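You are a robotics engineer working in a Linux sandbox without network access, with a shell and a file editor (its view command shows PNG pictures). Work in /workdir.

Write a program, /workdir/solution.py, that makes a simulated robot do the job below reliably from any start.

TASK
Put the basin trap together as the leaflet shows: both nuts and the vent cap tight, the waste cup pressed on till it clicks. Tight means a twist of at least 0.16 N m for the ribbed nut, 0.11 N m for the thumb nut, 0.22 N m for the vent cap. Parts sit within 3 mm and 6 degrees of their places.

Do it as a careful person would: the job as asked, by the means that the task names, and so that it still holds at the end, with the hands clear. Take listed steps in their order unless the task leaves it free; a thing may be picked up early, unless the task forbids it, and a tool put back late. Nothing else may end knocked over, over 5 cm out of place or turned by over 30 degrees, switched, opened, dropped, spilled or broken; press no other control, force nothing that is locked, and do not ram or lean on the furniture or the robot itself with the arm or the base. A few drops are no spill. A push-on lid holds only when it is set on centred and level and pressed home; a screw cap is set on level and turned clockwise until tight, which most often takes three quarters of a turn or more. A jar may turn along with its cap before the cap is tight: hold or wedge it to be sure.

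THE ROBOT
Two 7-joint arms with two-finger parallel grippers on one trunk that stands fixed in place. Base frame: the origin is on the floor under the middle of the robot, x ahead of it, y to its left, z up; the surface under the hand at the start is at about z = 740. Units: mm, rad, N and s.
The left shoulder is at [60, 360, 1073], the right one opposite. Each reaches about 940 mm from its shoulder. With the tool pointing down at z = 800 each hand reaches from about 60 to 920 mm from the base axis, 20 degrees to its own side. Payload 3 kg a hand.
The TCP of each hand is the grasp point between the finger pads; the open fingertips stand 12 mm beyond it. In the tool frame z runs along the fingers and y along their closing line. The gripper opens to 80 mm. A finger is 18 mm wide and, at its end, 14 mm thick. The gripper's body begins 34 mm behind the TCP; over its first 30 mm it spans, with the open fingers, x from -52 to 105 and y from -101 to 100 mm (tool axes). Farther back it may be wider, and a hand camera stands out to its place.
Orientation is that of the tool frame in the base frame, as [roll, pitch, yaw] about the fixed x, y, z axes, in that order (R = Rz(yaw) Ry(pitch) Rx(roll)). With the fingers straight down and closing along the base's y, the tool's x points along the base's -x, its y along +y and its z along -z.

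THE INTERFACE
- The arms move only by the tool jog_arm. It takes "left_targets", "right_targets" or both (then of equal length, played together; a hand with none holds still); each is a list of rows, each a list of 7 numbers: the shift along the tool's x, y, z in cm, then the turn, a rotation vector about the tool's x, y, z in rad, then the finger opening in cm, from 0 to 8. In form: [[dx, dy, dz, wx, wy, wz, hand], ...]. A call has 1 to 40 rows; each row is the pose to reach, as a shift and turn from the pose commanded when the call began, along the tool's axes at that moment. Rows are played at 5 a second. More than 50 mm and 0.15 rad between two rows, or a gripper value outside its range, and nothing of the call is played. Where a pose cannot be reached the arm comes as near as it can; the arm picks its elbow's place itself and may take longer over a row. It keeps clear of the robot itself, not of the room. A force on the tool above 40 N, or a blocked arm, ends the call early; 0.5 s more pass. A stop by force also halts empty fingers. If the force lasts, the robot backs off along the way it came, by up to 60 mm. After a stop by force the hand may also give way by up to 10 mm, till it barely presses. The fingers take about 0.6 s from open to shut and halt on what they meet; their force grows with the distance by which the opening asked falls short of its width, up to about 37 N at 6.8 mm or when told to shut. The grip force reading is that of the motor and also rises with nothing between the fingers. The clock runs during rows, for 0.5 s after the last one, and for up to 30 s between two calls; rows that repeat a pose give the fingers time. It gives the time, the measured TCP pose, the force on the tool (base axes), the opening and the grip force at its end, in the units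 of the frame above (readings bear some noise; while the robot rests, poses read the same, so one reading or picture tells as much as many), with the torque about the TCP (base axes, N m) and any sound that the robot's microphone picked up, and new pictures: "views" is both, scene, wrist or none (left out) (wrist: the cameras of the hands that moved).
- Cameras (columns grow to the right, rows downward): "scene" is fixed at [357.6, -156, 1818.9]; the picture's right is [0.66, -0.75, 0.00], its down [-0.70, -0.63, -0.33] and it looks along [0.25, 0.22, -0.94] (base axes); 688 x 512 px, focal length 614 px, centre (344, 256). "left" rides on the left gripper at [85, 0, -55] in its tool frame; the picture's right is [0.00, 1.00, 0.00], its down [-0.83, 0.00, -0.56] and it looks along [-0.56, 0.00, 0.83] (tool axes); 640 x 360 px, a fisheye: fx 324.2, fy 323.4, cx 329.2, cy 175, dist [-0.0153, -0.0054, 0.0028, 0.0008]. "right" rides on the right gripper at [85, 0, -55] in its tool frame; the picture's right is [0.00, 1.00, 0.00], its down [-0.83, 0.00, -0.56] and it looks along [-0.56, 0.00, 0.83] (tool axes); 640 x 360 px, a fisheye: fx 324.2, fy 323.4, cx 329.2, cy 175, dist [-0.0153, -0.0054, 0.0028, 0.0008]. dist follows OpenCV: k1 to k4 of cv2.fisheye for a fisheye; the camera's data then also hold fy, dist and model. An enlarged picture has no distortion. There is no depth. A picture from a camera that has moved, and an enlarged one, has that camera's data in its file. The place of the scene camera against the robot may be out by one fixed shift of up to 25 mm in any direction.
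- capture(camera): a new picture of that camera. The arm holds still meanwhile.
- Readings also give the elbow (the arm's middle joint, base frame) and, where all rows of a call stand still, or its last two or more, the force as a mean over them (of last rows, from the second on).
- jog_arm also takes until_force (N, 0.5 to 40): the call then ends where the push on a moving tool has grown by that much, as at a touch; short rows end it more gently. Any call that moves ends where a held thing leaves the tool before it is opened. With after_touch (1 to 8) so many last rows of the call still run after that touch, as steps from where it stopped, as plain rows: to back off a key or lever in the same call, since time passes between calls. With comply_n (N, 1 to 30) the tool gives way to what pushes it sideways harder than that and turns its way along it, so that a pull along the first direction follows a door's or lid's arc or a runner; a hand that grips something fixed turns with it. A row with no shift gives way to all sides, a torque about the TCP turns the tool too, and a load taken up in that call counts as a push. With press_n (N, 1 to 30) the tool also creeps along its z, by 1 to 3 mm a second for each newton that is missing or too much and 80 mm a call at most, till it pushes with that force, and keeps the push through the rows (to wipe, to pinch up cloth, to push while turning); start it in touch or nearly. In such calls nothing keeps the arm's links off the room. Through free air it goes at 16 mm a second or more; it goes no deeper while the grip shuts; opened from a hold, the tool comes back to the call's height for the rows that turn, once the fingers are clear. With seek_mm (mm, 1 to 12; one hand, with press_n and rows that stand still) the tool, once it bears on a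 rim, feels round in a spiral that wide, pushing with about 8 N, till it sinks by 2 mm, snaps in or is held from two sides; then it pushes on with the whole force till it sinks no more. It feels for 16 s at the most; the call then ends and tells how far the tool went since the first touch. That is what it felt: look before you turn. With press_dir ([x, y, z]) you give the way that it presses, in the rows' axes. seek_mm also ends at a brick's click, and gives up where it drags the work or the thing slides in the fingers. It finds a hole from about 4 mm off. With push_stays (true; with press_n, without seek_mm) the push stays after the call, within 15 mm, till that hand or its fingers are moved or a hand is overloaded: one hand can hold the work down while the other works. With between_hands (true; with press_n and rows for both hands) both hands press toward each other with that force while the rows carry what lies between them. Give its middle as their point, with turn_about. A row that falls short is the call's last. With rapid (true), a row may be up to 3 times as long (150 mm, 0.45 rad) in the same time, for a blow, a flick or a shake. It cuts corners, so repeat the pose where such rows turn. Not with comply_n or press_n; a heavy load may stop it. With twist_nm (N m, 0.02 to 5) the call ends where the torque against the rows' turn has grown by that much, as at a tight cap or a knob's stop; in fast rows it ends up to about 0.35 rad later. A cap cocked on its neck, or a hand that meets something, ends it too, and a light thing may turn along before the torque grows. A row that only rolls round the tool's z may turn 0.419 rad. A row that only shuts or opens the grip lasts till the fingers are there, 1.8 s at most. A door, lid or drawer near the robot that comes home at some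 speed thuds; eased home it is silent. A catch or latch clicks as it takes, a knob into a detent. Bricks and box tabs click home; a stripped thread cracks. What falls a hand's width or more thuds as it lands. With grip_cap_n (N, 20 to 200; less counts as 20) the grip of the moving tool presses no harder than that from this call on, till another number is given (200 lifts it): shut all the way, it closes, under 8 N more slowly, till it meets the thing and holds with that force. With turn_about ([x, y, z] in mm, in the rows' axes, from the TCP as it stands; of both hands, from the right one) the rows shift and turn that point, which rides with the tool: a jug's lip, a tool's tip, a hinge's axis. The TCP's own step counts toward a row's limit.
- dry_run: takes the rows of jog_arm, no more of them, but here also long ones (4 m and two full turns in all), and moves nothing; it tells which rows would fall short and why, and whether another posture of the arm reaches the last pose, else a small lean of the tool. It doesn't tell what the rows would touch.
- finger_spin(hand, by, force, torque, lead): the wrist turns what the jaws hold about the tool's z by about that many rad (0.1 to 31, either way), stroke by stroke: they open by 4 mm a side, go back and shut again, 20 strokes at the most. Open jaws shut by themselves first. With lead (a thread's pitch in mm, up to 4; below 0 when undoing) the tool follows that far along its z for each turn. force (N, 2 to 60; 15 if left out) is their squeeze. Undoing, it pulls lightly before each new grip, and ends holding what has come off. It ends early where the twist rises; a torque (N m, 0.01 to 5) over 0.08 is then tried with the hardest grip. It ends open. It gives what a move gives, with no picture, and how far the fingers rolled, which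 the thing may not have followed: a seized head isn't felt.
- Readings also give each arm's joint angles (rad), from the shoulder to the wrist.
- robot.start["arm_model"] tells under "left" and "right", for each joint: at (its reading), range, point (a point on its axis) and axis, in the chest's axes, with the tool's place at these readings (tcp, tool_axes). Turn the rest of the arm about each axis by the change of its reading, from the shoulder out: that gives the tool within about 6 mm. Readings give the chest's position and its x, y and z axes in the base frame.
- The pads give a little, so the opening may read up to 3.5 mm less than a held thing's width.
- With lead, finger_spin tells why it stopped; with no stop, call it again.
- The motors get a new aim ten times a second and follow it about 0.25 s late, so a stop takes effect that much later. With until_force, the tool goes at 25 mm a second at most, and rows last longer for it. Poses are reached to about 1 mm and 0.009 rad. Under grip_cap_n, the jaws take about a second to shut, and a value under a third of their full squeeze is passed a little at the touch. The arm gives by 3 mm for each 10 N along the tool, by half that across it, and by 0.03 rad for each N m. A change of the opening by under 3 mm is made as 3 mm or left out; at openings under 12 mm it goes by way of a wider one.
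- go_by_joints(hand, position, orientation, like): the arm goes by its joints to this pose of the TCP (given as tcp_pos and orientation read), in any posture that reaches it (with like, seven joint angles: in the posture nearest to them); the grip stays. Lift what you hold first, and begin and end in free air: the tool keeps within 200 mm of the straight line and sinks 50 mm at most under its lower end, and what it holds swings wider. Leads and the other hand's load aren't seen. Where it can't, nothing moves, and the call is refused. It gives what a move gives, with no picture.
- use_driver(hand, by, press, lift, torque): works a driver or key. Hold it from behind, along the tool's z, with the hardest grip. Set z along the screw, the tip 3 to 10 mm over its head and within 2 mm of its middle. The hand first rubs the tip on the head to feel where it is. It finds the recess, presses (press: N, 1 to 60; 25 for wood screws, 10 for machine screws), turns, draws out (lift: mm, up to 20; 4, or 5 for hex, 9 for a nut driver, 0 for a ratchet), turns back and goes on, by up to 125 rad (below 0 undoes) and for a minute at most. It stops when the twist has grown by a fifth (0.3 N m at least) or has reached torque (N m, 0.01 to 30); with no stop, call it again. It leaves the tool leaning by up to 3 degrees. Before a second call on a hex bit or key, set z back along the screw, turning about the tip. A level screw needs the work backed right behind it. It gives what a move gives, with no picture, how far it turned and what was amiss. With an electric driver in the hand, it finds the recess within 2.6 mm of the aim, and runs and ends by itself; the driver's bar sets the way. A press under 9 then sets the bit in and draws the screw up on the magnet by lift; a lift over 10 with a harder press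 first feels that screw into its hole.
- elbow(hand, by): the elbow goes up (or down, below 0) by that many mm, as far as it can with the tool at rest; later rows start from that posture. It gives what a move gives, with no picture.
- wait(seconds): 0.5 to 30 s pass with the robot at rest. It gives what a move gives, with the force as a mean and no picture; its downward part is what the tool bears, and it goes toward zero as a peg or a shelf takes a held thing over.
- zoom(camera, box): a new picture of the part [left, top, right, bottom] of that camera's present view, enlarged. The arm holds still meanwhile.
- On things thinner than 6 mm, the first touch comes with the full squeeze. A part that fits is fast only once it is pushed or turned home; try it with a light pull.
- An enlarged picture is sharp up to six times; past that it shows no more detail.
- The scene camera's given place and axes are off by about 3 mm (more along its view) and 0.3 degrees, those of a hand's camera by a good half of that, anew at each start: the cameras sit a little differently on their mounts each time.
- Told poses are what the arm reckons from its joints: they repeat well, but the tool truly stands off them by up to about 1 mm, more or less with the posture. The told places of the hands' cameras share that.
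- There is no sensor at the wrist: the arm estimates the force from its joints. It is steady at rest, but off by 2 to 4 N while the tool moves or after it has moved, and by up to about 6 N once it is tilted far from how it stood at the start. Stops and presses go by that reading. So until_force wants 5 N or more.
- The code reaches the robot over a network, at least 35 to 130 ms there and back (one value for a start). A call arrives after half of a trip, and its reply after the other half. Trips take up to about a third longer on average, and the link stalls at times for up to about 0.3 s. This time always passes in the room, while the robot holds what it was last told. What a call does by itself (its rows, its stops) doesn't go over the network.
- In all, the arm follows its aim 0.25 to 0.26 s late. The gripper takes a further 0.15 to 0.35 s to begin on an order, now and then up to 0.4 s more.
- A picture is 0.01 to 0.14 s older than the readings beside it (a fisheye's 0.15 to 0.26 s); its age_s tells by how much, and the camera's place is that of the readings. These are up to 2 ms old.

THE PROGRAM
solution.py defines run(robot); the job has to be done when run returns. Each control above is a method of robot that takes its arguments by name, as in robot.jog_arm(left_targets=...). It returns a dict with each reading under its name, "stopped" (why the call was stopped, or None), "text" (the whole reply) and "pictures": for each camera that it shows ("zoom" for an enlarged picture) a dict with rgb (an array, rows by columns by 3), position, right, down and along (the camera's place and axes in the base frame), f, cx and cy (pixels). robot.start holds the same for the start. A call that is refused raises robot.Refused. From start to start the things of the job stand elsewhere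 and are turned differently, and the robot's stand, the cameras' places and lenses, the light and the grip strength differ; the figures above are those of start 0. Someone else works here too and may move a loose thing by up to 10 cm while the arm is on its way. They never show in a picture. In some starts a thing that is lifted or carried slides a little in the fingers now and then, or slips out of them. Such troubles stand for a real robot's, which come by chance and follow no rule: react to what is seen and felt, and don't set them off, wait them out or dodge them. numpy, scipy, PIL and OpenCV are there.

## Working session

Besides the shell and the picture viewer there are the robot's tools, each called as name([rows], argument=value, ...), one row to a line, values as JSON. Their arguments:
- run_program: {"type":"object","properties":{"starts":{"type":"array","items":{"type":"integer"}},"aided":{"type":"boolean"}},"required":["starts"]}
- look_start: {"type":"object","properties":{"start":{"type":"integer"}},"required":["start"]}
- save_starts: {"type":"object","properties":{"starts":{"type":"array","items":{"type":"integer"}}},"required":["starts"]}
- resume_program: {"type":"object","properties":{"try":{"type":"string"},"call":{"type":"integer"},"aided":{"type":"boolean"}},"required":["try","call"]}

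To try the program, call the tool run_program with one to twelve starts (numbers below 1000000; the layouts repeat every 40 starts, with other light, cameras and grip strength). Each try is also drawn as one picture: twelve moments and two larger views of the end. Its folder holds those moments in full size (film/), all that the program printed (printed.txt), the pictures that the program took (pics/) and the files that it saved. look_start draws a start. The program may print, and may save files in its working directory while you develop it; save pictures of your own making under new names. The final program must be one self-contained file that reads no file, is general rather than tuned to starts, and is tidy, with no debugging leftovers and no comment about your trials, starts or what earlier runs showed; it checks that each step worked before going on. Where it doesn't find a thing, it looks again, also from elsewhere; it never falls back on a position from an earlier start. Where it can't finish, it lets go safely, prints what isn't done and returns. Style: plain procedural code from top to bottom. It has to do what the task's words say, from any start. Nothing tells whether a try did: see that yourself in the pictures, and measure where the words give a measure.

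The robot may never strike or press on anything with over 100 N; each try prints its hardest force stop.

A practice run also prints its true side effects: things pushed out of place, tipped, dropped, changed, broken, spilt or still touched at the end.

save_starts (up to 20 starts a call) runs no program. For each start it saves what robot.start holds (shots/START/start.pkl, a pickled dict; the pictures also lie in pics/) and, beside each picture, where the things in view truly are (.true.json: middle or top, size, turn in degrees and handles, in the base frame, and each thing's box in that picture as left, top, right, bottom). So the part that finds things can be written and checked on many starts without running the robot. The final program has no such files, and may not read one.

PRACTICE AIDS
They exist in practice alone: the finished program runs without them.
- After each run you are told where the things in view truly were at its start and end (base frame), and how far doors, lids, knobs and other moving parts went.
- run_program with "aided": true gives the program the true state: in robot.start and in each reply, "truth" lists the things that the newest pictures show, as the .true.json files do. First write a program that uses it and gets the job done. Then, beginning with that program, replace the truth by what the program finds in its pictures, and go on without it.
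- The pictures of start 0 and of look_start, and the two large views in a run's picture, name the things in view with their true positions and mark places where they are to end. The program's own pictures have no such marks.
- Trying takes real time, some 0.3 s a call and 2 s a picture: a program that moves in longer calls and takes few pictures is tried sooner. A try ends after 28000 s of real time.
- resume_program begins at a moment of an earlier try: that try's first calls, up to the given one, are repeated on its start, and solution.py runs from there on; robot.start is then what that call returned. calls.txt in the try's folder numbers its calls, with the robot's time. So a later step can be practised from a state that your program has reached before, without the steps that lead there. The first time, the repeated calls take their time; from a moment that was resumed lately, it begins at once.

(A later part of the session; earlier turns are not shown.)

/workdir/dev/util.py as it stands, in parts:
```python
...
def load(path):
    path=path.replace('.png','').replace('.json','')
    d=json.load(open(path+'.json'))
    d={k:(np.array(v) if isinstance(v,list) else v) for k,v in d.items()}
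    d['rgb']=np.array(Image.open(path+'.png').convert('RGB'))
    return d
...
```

```bash
cd /workdir && sed "s/'stops so far: 1, the hardest at 41 N',* *//" runs/024_start17/log.txt | cut -c1-210 | sed -n '176,260p'; grep -n "mount washer" -A32 runs/024_start11/log.txt | cut -c1-200
```

```text
[297 t678] take<fetch  l [745.2 325.5 773.3] w 14.8 F [ 0.8 -1.3  4. ]  []
[298 t680] take<fetch  l [744.6 326.  798.1] w 14.8 F [-0.1 -2.2 -1.2]  []
[299 t680] travel<set_on  l [744.4 326.  811.8] w 14.8 F [ 0.1 -0.9 -0.4]  []
[300 t684] travel<set_on  l [ 591.7   11.9 1022.9] w 14.8 F [-0.1 -0.5  0.4]  []
[301 t686] travel<set_on  l [ 591.    12.4 1024.7] w 14.8 F [ 0.  -1.7  0.5]  []
[302 t686]   FIT 48 check_load strainer [ 590.99   12.79 1007.69] d(tool) [0.  0.2 0.7] tilt [-0.1  0.1] 0.87  true [591.0, 14.0, 1014.0] tilt 0
[303 t686]   FIT 49 set_on cup [590.72  13.04 900.54] d(tool) [ 0.5  0.  -0.4] tilt [0.1 0. ] 0.92  true [591.0, 14.0, 934.0] tilt 0
[304 t688] set_on<mount  l [590.5  12.9 987.2] w 14.8 F [ 0.4 -1.6  2. ]  []
[305 t690] set_on<mount  l [590.9  12.3 962.6] w 14.8 F [ 0.5 -0.1  5.6] {'until_force': 6} []
[306 t692] let_go<mount  l [590.9  12.5 961.3] w 27.7 F [-0.7 -1.5  2.8]  []
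[307 t694] let_go<mount  l [590.6  12.2 997.2] w 27.7 F [-0.3 -0.9  0.2]  []
[308 t695] travel<in_place  l [ 590.5   12.2 1001.1] w 27.7 F [-0.7 -1.6 -0.2]  []
[309 t696] travel<in_place  l [ 590.5   13.3 1001.2] w 79.4 F [-1.5 -1.5  0.8]  []
[310 t698] travel<in_place  l [ 590.5   13.2 1001.2] w 79.4 F [-1.2 -2.5  1. ]  []
[311 t698]   FIT 50 in_place strainer [590.67  12.82 945.64] d(tool) [-0.7  0.3 -0.2] tilt [0.1 0. ] 0.93  true [591.0, 14.0, 952.0] tilt 0
[311 t698] == mount thumb
[312 t699] park<travel  l [ 590.4   13.3 1007.2] w 79.4 F [-0.2 -2.3 -1.3]  []
[313 t704] park<travel  l [ 348.9  430.1 1123.1] w 79.4 F [-0.3 -2.1  1. ]  []
[314 t705] park<travel  l [ 350.6  429.8 1122.7] w 79.4 F [-1.  -1.8  2.3]  []
[315 t710] travel<take  r [ 625.5 -224.9  850.1] w 80.2 F [-0.7 -1.1  0.9]  []
[316 t712] travel<take  r [ 626.2 -223.7  784.6] w 80.2 F [0.4 0.7 2.2]  []
[317 t712]   FIT 51 take thumb [ 625.16 -227.45  738.29] d(tool) [0.2 1.7 1.7] tilt [ 0.2 -0.3] 0.96  true [625.0, -226.0, 746.0] tilt 0
[318 t714] take<fetch  r [ 625.2 -225.2  773.1] w 39.1 F [0.9 0.1 3.2]  []
[319 t716] take<fetch  r [ 624.9 -226.1  754.7] w 39.1 F [0.8 0.4 3.2] {'until_force': 8} []
[320 t717] take<fetch  r [ 624.9 -225.8  754.2] w 23.9 F [1.  0.6 2.6]  []
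[321 t718] take<fetch  r [ 625.1 -225.9  779.2] w 23.9 F [ 0.9  0.3 -0.9]  []
[322 t720] travel<set_on  r [ 624.3 -225.6  895.2] w 23.9 F [2.1 0.4 0.2]  []
[323 t723] travel<set_on  r [ 589.7   13.6 1022.5] w 23.9 F [ 2.3 -0.7  1.3]  []
[324 t725] travel<set_on  r [ 591.    14.2 1021.4] w 23.9 F [ 1.4 -1.2  1.1]  []
[325 t725]   FIT 52 check_load thumb [ 591.04   12.55 1005.15] d(tool) [-0.1  0.1  2.1] tilt [-0.4 -0.3] 1.00  true [591.0, 14.0, 1013.0] tilt 1
[326 t725]   FIT 53 set_on cup [590.78  12.31 899.81] d(tool) [ 0.2 -0.   0.3] tilt [0.1 0.1] 0.99  true [591.0, 14.0, 934.0] tilt 0
[327 t727] set_on<mount  r [590.8  14.  987.5] w 23.9 F [ 1.5 -0.3  1.5]  []
[328 t728] set_on<mount  r [590.6  14.2 977.2] w 23.9 F [ 1.1 -0.2  3.6] {'until_force': 6} ['TOUCH']
[329 t731] let_go<mount  r [590.6  14.2 977.2] w 36.9 F [ 1.3 -0.2  3.5]  []
[330 t732] let_go<mount  r [ 590.6   13.9 1012.7] w 36.9 F [2.2 0.1 0.9]  []
[330 t732] == screw_thumb_nut 
[331 t734] park<screw_thumb_nut  r [ 590.5   14.  1017.3] w 36.9 F [ 2.9 -0.3  1.2]  []
[332 t740] park<screw_thumb_nut  r [ 348.6 -428.6 1121.2] w 36.9 F [1.8 0.7 1.5]  []
[333 t742] park<screw_thumb_nut  r [ 349.4 -428.  1123. ] w 36.9 F [1.7 0.3 1.1]  []
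[334 t745] go_by_joints<hold_cup go_by_joints l [ 583.5   81.6 1182.3] w 79.4 F [-4.9 -0.1 -1.2]  []
[335 t749] hold_cup<screw_thumb_nut  l [582.7  83.1 922.4] w 61.6 F [-5.3 -0.8 -0.3]  []
[336 t753] hold_cup<screw_thumb_nut  l [590.5  11.6 916.6] w 61.6 F [-4.6  0.5  0. ] {'until_force': 8} []
[337 t755] hold_cup<screw_thumb_nut  l [591.1  12.6 916.9] w 40.3 F [-4.5 -0.4 -1.1]  []
[338 t760] travel<screw_thumb_nut  r [ 590.3   14.2 1027.2] w 80.2 F [ 1.6 -0.1  1.9]  []
[339 t761] travel<screw_thumb_nut  r [ 590.2   14.4 1021.6] w 80.2 F [1.  0.5 3. ]  []
[340 t761]   FIT 54 screw_thumb_nut thumb [591.95  12.87 961.7 ] d(tool) [-0.6 -1.1 -0.3] tilt [-0.3 -0.1] 0.92  true [592.0, 14.0, 969.0] tilt 1
[341 t763] screw_thumb_nut<mount  r [592.2  14.9 996.4] w 38.4 F [0.8 1.1 2.6]  []
[342 t765] screw_thumb_nut<mount  r [591.6  14.6 975.9] w 38.4 F [ 1.7 -0.2  1. ] {'until_force': 8} []
[343 t830] spin_tight<screw_thumb_nut finger_spin r [591.3  15.3 973.6] w 37.6 F [ 1.6 -0.7  1.5] {'by': 20, 'torque': 0.2, 'lead': 1} ['fingers rolled: 17.802', 'strokes: 7']
[344 t892] spin_tight<screw_thumb_nut finger_spin r [591.5  15.1 972.4] w 37.6 F [ 1.  -2.  -0.4] {'by': 20, 'torque': 0.2, 'lead': 1} ['fingers rolled: 15.708', 'strokes: 6']
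[345 t928] spin_tight<screw_thumb_nut finger_spin r [591.6  14.8 972.7] w 37.6 F [1.2 0.6 0.3] {'by': 20, 'torque': 0.2, 'lead': 1} ['fingers rolled: 3.927', 'strokes: 4', 'stopped: the twist at the wrist rose 
[346 t929] screw_thumb_nut<mount  r [591.5  14.8 972.7] w 40.7 F [1.2 0.6 0.3]  []
[347 t930] park<screw_thumb_nut  r [591.9  14.3 995.9] w 40.7 F [0.9 0.7 0.5]  []
[348 t935] park<screw_thumb_nut  r [ 350.9 -429.1 1123.4] w 40.7 F [2.4 0.8 2.1]  []
[349 t937] park<screw_thumb_nut  r [ 350.6 -428.  1123.3] w 40.7 F [2.5 0.5 1.8]  []
[350 t939] leave_cup<screw_thumb_nut  l [591.1  12.7 916.9] w 61.9 F [-5.7 -1.1 -0.5]  []
[351 t941] leave_cup<screw_thumb_nut  l [583.7  82.2 917.4] w 61.9 F [-2.5 -1.8 -1.1]  []
[352 t944] leave_cup<screw_thumb_nut  l [ 582.8   81.2 1181.3] w 61.9 F [-4.7 -0.7 -2.9]  []
[353 t948] go_by_joints<leave_cup go_by_joints l [ 349.5  430.3 1182.9] w 61.9 F [ 0.4 -1.5 -0.1]  []
[354 t952] travel<in_place  r [ 590.8   15.  1020. ] w 79.8 F [ 0.3 -0.5  1.3]  []
[355 t954] travel<in_place  r [ 589.7   15.5 1013.7] w 79.8 F [1.4 0.8 3.3]  []
[356 t954]   FIT 55 in_place thumb [590.27  13.8  955.29] d(tool) [-0.3  0.1  1.2] tilt [-0.6 -0.1] 0.90  true [590.0, 15.0, 963.0] tilt 0
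[356 t954] == mount cover
[357 t958] travel<take  r [ 495.7 -286.9  808.1] w 79.8 F [0.2 1.3 1.8]  []
[358 t959] travel<take  r [ 494.5 -285.   793.8] w 79.8 F [0.3 0.2 1.7]  []
[359 t959]   FIT 56 take cover [ 495.31 -288.31  738.47] d(tool) [ 0.9 -1.   1.5] tilt [ 0. -0.] 0.97  true [495.0, -287.0, 751.0] tilt 0
[360 t961] take<fetch  r [ 495.7 -286.3  781.2] w 67.6 F [-0.4 -0.3  2. ]  []
[361 t963] take<fetch  r [ 495.3 -286.7  757.1] w 67.6 F [-0.7  0.8  0.5] {'until_force': 8} []
[362 t965] take<fetch  r [ 495.2 -286.7  757.1] w 52.4 F [-0.7  0.9  0.4]  []
[363 t966] take<fetch  r [ 495.  -286.9  782.8] w 52.4 F [0.2 0.6 0.1]  []
[364 t968] travel<set_on  r [ 493.8 -287.1  816.7] w 52.4 F [-0.8 -0.9  0.5]  []
[365 t971] travel<set_on  r [ 589.5   13.6 1027.7] w 52.4 F [1.2 1.  0.7]  []
[366 t973] travel<set_on  r [ 590.2   14.8 1026.3] w 52.4 F [1.4 1.1 0.3]  []
[367 t973]   FIT 57 check_load cover [ 590.46   13.57 1007.63] d(tool) [-0.3 -0.   1.6] tilt [0.2 0.1] 1.00  true [590.0, 14.0, 1020.0] tilt 0
[368 t973]   FIT 58 set_on thumb [590.38  14.21 954.73] d(tool) [-1.4 -0.1  1.8] tilt [-0.2 -0.1] 0.89  true [590.0, 15.0, 963.0] tilt 0
[369 t975] set_on<mount  r [590.1  15.  990.6] w 52.4 F [1.6 1.2 1.9]  []
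[370 t977] set_on<mount  r [590.8  16.  976. ] w 52.4 F [-0.1 -0.1  6.3] {'until_force': 6} []
[371 t979] let_go<mount  r [590.7  16.1 976. ] w 65.4 F [0.6 0.8 1.1]  []
[372 t980] let_go<mount  r [ 590.9   15.6 1009. ] w 65.4 F [ 0.7 -0.1  0.5]  []
[373 t981] travel<in_place  r [ 590.4   16.4 1022.7] w 65.4 F [ 0.9 -1.1  0.4]  []
[374 t983] travel<in_place  r [ 590.3   14.6 1023.4] w 80.2 F [0.7 0.  0.8]  []
[375 t984] travel<in_place  r [ 589.6   15.1 1022.4] w 80.2 F [ 1.1 -0.1  1.3]  []
[376 t984]   FIT 59 in_place cover [590.91  14.33 957.51] d(tool) [-1.  -0.5 -0.5] tilt [ 0.2 -0.3] 0.99  true [591.0, 16.0, 969.0] tilt 0
[377 t985] park<run  r [ 589.5   15.  1027.6] w 80.2 F [1.  0.1 0.3]  []
[378 t990] park<run  r [ 350.5 -428.  1122. ] w 80.2 F [1.6 1.4 0.1]  []
41:[112 t199] == mount washer
42-[115 t204]   FIT 15 take washer [642.23 285.85 756.28] d(tool) [-1.  -0.5  0.7] tilt [-0.1  0.2] 0.99  true [642.0, 287.0, 761.0] tilt 0
43-[116 t206] take<fetch  l [656.  296.  785.1] w 15.6 F [-0.1  1.1 -0.1]  
44-[117 t208] take<fetch  l [656.1 296.7 769.3] w 15.6 F [ 0.   0.2 -0.5] {'until_force': 5} ['TOUCH']
45-[118 t209] take<fetch  l [656.2 296.5 770.8] w 15.6 F [-0.8  0.6 -0.3]  
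46-[119 t211] take<fetch  l [656.2 296.6 770.8] w 4.9 F [-1.2  0.7 -0.6]  
47-[120 t213] take<fetch  l [655.8 297.  796. ] w 5.2 F [ 0.4  0.1 -0.4]  
48-[124 t218]   FIT 16 check_load washer [589.   112.84 958.37] d(tool) [-1.4 -0.5  0.7] tilt [ 0.2 -0.1] 0.99  true [589.0, 114.0, 963.0] tilt 0
49-[125 t218]   FIT 17 set_on pipe [589.83 114.16 834.4 ] d(tool) [-0.3  0.1  0.1] tilt [-0.1 -0. ] 0.85  true [590.0, 115.0, 877.0] tilt 0
50-[126 t220] set_on<mount  l [607.1 121.6 937.2] w 5.2 F [0.4 0.9 0.2]  
51-[127 t221] set_on<mount  l [607.  121.3 932.4] w 5.2 F [-0.1  0.7  5.1] {'until_force': 6} 
52-[128 t224] let_go<mount  l [606.8 121.2 932.5] w 18.2 F [-0.1  1.6 -0.3]  
53-[129 t226] let_go<mount  l [606.6 121.6 965.5] w 18.2 F [-0.5  0.6 -1.1]  
54-[132 t229]   FIT 18 in_place washer [587.29 115.91 863.81] d(tool) [ 2.8 -1.2  1.2] tilt [5.2 5.3] 0.59  true [593.0, 116.0, 917.0] tilt 34
55-[133 t231] press_down<mount  l [589.2 114.4 917.7] w 55.1 F [-0.4  1.   0. ]  
56-[134 t232] press_down<mount  l [591.8 114.9 910.6] w 37.7 F [5.2 1.8 0.4] {'until_force': 6} ['TOUCH']
57-[135 t233] press_down<mount  l [588.6 114.6 917.1] w 38.2 F [ 4.4  0.6 -1.7]  
58-[136 t237] press_down<mount  l [588.6 114.4 917.6] w 37.7 F [1.2 3.6 0.5]  
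59-[137 t238] press_down<mount  l [588.5 114.2 914.2] w 37.2 F [ 1.4  1.2 -1.5] {'until_force': 6} ['TOUCH']
60-[138 t239] press_down<mount  l [589.4 114.1 917.4] w 37.2 F [-0.6  1.6 -2. ]  
61-[142 t245]   FIT 19 in_place washer [586.62 117.93 864.4 ] d(tool) [ 5.  -1.2  0.6] tilt [-4.   7.1] 0.58  true [590.0, 118.0, 917.0] tilt 31
62-[142 t245] !! TROUBLE in mount the blue washer is not where it was
63:[142 t245] == mount washer
64-[142 t245] == search washer
65-[152 t257] == find_parts 
66-[152 t257]   -> ring[606, 523, 757]0.85 seat[587, -154, 740]0.85 float[477, -351, 740]0.92 cap[451, -10, 740]0.97 cup[470, 468, 740]0.68 gasket[632, 364, 757]0.70 strainer[618, 449, 757]0.87 thumb[
67-[178 t297] == find_parts 
68-[178 t297]   -> nut[818, 461, 740]0.77 ring[606, 524, 757]0.86 seat[586, -154, 740]0.87 float[477, -352, 740]0.93 cap[451, -8, 740]0.94 cup[470, 467, 740]0.81 gasket[631, 365, 757]0.71 strainer[618
69-[178 t297] !! TROUBLE in search the blue washer is not to be seen
70-[178 t297] !! TROUBLE in mount the blue washer is not to be seen
71:[178 t297] == mount washer
72-[178 t297] == search washer
73-[189 t316] == find_parts 
74-[189 t316]   -> ring[606, 523, 757]0.84 seat[587, -154, 740]0.84 float[476, -350, 740]0.91 cap[451, -10, 740]0.97 cup[470, 468, 740]0.69 gasket[631, 363, 757]0.71 strainer[618, 449, 757]0.87 thumb[
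75-[215 t357] == find_parts 
76-[215 t357]   -> nut[819, 461, 740]0.76 ring[606, 524, 757]0.86 seat[586, -154, 740]0.86 float[477, -352, 740]0.93 cap[451, -8, 740]0.93 cup[471, 467, 740]0.81 gasket[631, 364, 757]0.70 strainer[618
77-[215 t357] !! TROUBLE in search the blue washer is not to be seen
78-[215 t357] !! TROUBLE in mount the blue washer is not to be seen
79:[215 t357] == mount washer
80-[215 t357] == search washer
81-[226 t376] == find_parts 
82-[226 t376]   -> ring[606, 523, 757]0.84 seat[587, -154, 740]0.83 float[477, -352, 740]0.91 cap[451, -10, 740]0.96 cup[470, 468, 740]0.68 gasket[631, 363, 757]0.71 strainer[618, 449, 757]0.87 thumb[
83-[252 t416] == find_parts 
84-[252 t416]   -> nut[818, 461, 740]0.77 ring[606, 524, 757]0.86 seat[586, -154, 740]0.85 float[477, -352, 740]0.92 cap[451, -8, 740]0.94 cup[471, 467, 740]0.80 gasket[631, 364, 757]0.71 strainer[618
85-[252 t416] !! TROUBLE in search the blue washer is not to be seen
86-[252 t416] !! TROUBLE in mount the blue washer is not to be seen
87:[252 t416] == mount washer
88-[252 t416] == search washer
89-[263 t435] == find_parts 
90-[263 t435]   -> ring[606, 523, 757]0.85 seat[587, -154, 740]0.83 float[476, -352, 740]0.91 cap[451, -10, 740]0.97 cup[470, 468, 740]0.69 gasket[632, 364, 757]0.71 strainer[618, 449, 757]0.87 thumb[
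91-[289 t475] == find_parts 
92-[289 t475]   -> nut[818, 461, 740]0.76 ring[606, 524, 757]0.86 seat[586, -154, 740]0.86 float[477, -352, 740]0.93 cap[451, -8, 740]0.94 cup[471, 467, 740]0.80 gasket[631, 364, 757]0.70 strainer[618
93-[289 t475] !! TROUBLE in search the blue washer is not to be seen
94-[289 t475] !! TROUBLE in mount the blue washer is not to be seen
95-[290 t481] park<run  r [ 350.6 -429.7 1124.1] w 80.1 F [-0.2 -0.4 -1.1]  
96-[291 t482] park<run  r [ 351.3 -428.  1123.2] w 80.1 F [-0.9 -1.  -0.6]  
97-[291 t482] END mounted 1 real 401 s cpu 27 s
```

```bash
cd /workdir && cat dev/t_hold2.py dev/t_hold.py dev/t_l3.py; python3 -c "
import pickle,numpy as np
np.set_printoptions(suppress=True,precision=2)
F=pickle.load(open('data/fixtures.pkl','rb'))
for i in range(20): print(i,{k:(v[0][:2].round().tolist(),round(float(v[1]),2)) for k,v in F[i].items()})"
```

```text
import sys,time,pickle; sys.path.insert(0,'dev')
from util import *; import cv2
L=lib('80'); globals().update(L)
np.set_printoptions(suppress=True,linewidth=220,precision=2)
class R: start=pickle.load(open('shots/11/start.pkl','rb'))
read_start(R)
hand='right'
low, high = ARMS[hand]['model']['range'].T
for T in ((690,120),(740,70),(787,71),(790,120)):
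    FIXTURES['trap']=np.r_[T,740.],0; FIXTURES['leaflet']=np.r_[T,740.]+[220,0,0],0; FIXTURES['board']=np.r_[T,740.]+[20,290,0],0
    PARTS['inlet'], PARTS['vent'] = ((rim, UP) for rim in placed('trap', [(0, 45, 125), (0, -45, 145)]))
    for n in list(STEPS)[:-1]: PARTS[n]=home_of(n),UP
    field=heights(PARTS, [n for n in STEPS if STEPS[n].neck == 'inlet'])
    print(T)
    for lean,hh in ((1.5,17),(1.3,25),(1.3,34)):
        row=[]
        for yaw in (-20,-10,0,10,20,30,40):
            N=150; fr=np.tile(tool_axes(np.radians(yaw),lean),(N,1,1)); at=np.tile(PARTS['cup'][0]+UP*hh,(N,1))
            j,lee=solve_joints(hand,at,fr,np.random.default_rng(0).uniform(low+.3,high-.3,(N,7)))
            kept=room(arm_points(hand,j,tool_points(60)),field,TABLE); k=np.argmax(lee)
            kt=room(at[:1,None]+tool_points(60)@fr[0].T,field,TABLE)[0]
            row.append('%3d: lee %.2f tool %2d arm %2d'%(yaw,lee[k],kt,kept[k]))
            if yaw==30: jj=j[k],chain(hand,j[k:k+1])[0][0,[3,4]]
        print('  ',lean,hh,' |'.join(row)); print('        ',jj[0],jj[1].ravel().round())
import sys,time,pickle; sys.path.insert(0,'dev')
from util import *; import cv2
L=lib('80'); globals().update(L)
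np.set_printoptions(suppress=True,linewidth=220,precision=2)
class R: start=pickle.load(open('shots/11/start.pkl','rb'))
read_start(R)
for h in ARMS:
    at,ax=resting_pose(h); ARMS[h]['joints']=elbow_up(h,at[None],ax[None])[0][0]
print(ARMS['left']['joints'])
for T in ((490,-80),(540,-230),(590,120),(590,-80),(640,120),(690,70),(740,-30),(740,20),(690,120),(740,70),(740,120),(787,71)):
    FIXTURES['trap']=np.r_[T,740.],0; FIXTURES['leaflet']=np.r_[T,740.]+[220,0,0],0; FIXTURES['board']=np.r_[T,740.]+[20,290,0],0
    PARTS['inlet'], PARTS['vent'] = ((rim, UP) for rim in placed('trap', [(0, 45, 125), (0, -45, 145)]))
    for n in list(STEPS)[:-1]: PARTS[n]=home_of(n),UP
    for hand,holder in (('right','left'),('left','right')):
        t=time.time(); ok=easiest(over_neck(hand,'thumb',PARTS)); H=side_holds(holder,hand) if ok else None
        print(T,'holder',holder,'spinner cannot' if not ok else [(round(np.degrees(np.arctan2(a[1,2],a[0,2]))),round(m,2)) for p,a,j,m in H],H[0][2] if H else '',chain(holder,H[0][2][None])[0][0,3] if H else '','%.1fs'%(time.time()-t))
import sys,time,pickle; sys.path.insert(0,'dev')
from util import *; import cv2
L=lib('70'); globals().update(L)
np.set_printoptions(suppress=True,linewidth=220,precision=2)
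class R: start=pickle.load(open('shots/11/start.pkl','rb'))
read_start(R)
FX=pickle.load(open('data/fixtures.pkl','rb'))
for i in range(20):
    d=sdata(i); T={NAMES[k]:t for k,t in d['truth'].items()}; tr=FX[i]['trap'][0]
    near={n:(np.array(T[n]['centre'][:2])-tr[:2]).round().astype(int).tolist() for n in STEPS}
    print(i,tr[:2],'leaflet',(FX[i]['leaflet'][0]-tr)[:2],round(FX[i]['leaflet'][1],2),{n:v for n,v in near.items() if abs(v[1])<200 and v[0]>-110})
i=3
d=sdata(i); T={NAMES[k]:t for k,t in d['truth'].items()}; FIXTURES.update(FX[i])
for n in STEPS: PARTS[n]=np.r_[T[n]['centre'][:2],T[n]['foot_top_z'][0]],UP
PARTS['inlet'], PARTS['vent'] = ((rim, UP) for rim in placed('trap', [(0, 45, 125), (0, -45, 145)]))
name='thumb'; foot=PARTS[name][0]; field=heights(PARTS,[name])
ims=[cv2.applyColorMap(np.clip((field-740)*1.5,0,255).astype(np.uint8),cv2.COLORMAP_JET)[::-1,::-1]]
for hand in ARMS:
  for off,opening in ((0,40),(-23,80),(23,80)):
    for roll in (-.4,-.2,0,.2,.4):
      fr=np.array([tool_axes(y,l)@turn([roll,0,0]) for l in np.linspace(-.9,.5,15) for y in np.radians(np.arange(0,360,6))])
      ats=np.array([grip_place(name,foot,a)+a[:,1]*off+UP*abs(np.sin(roll))*(opening/2+14) for a in fr])
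      pts=ats[:,None]+tool_points(opening)@fr.transpose(0,2,1)
      kept=room(pts,field,740)
      ok=np.flatnonzero(kept>=0)
      if len(ok) and hand=='left': print(off,roll,[(int(k%60*6),round(np.linspace(-.9,.5,15)[k//60],1),int(kept[k])) for k in ok[np.argsort(-kept[ok])][:8]])
p=d['pics']; montage([q['rgb'] for q in p[:4]],'pics/m.png',2)
0 {'trap': ([690.0, 71.0], 0.0), 'board': ([654.0, 368.0], -0.45), 'leaflet': ([966.0, 5.0], 0.14)}
1 {'trap': ([591.0, -79.0], 0.0), 'board': ([633.0, 197.0], 0.0), 'leaflet': ([879.0, -190.0], 0.14)}
2 {'trap': ([537.0, -28.0], 0.0), 'board': ([567.0, 323.0], -0.17), 'leaflet': ([786.0, 80.0], 0.07)}
3 {'trap': ([591.0, -79.0], 0.0), 'board': ([624.0, 209.0], -0.03), 'leaflet': ([807.0, -169.0], -0.07)}
4 {'trap': ([687.0, -31.0], 0.0), 'board': ([699.0, 317.0], 0.35), 'leaflet': ([1005.0, -118.0], -0.28)}
5 {'trap': ([591.0, 119.0], 0.0), 'board': ([672.0, 407.0], -0.21), 'leaflet': ([855.0, -4.0], 0.1)}
6 {'trap': ([639.0, 23.0], 0.0), 'board': ([726.0, 290.0], -0.17), 'leaflet': ([945.0, -34.0], 0.07)}
7 {'trap': ([537.0, -229.0], 0.0), 'board': ([579.0, 65.0], -0.21), 'leaflet': ([831.0, -325.0], -0.17)}
8 {'trap': ([690.0, -28.0], 0.0), 'board': ([750.0, 266.0], -0.31), 'leaflet': ([978.0, 14.0], 0.03)}
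9 {'trap': ([540.0, -28.0], 0.0), 'board': ([558.0, 314.0], 0.21), 'leaflet': ([843.0, -124.0], 0.03)}
10 {'trap': ([489.0, -79.0], 0.0), 'board': ([681.0, 215.0], 0.31), 'leaflet': ([777.0, -169.0], -0.07)}
11 {'trap': ([591.0, 71.0], 0.0), 'board': ([621.0, 401.0], 0.14), 'leaflet': ([837.0, -61.0], -0.03)}
12 {'trap': ([639.0, -25.0], 0.0), 'board': ([642.0, 260.0], 0.07), 'leaflet': ([918.0, -190.0], 0.0)}
13 {'trap': ([738.0, -28.0], 0.0), 'board': ([762.0, 242.0], 0.42), 'leaflet': ([969.0, -184.0], -0.03)}
14 {'trap': ([642.0, -28.0], 0.0), 'board': ([627.0, 269.0], 0.0), 'leaflet': ([969.0, 32.0], 0.1)}
15 {'trap': ([687.0, 71.0], 0.0), 'board': ([795.0, 323.0], -0.35), 'leaflet': ([1026.0, 101.0], 0.17)}
16 {'trap': ([591.0, 71.0], 0.0), 'board': ([651.0, 347.0], 0.35), 'leaflet': ([930.0, 47.0], 0.07)}
17 {'trap': ([588.0, -28.0], 0.0), 'board': ([741.0, 281.0], 0.03), 'leaflet': ([840.0, -145.0], 0.21)}
18 {'trap': ([786.0, 71.0], 0.0), 'board': ([813.0, 356.0], -0.14), 'leaflet': ([1092.0, 146.0], 0.0)}
19 {'trap': ([639.0, 122.0], 0.0), 'board': ([684.0, 437.0], 0.0), 'leaflet': ([882.0, 86.0], -0.17)}
```

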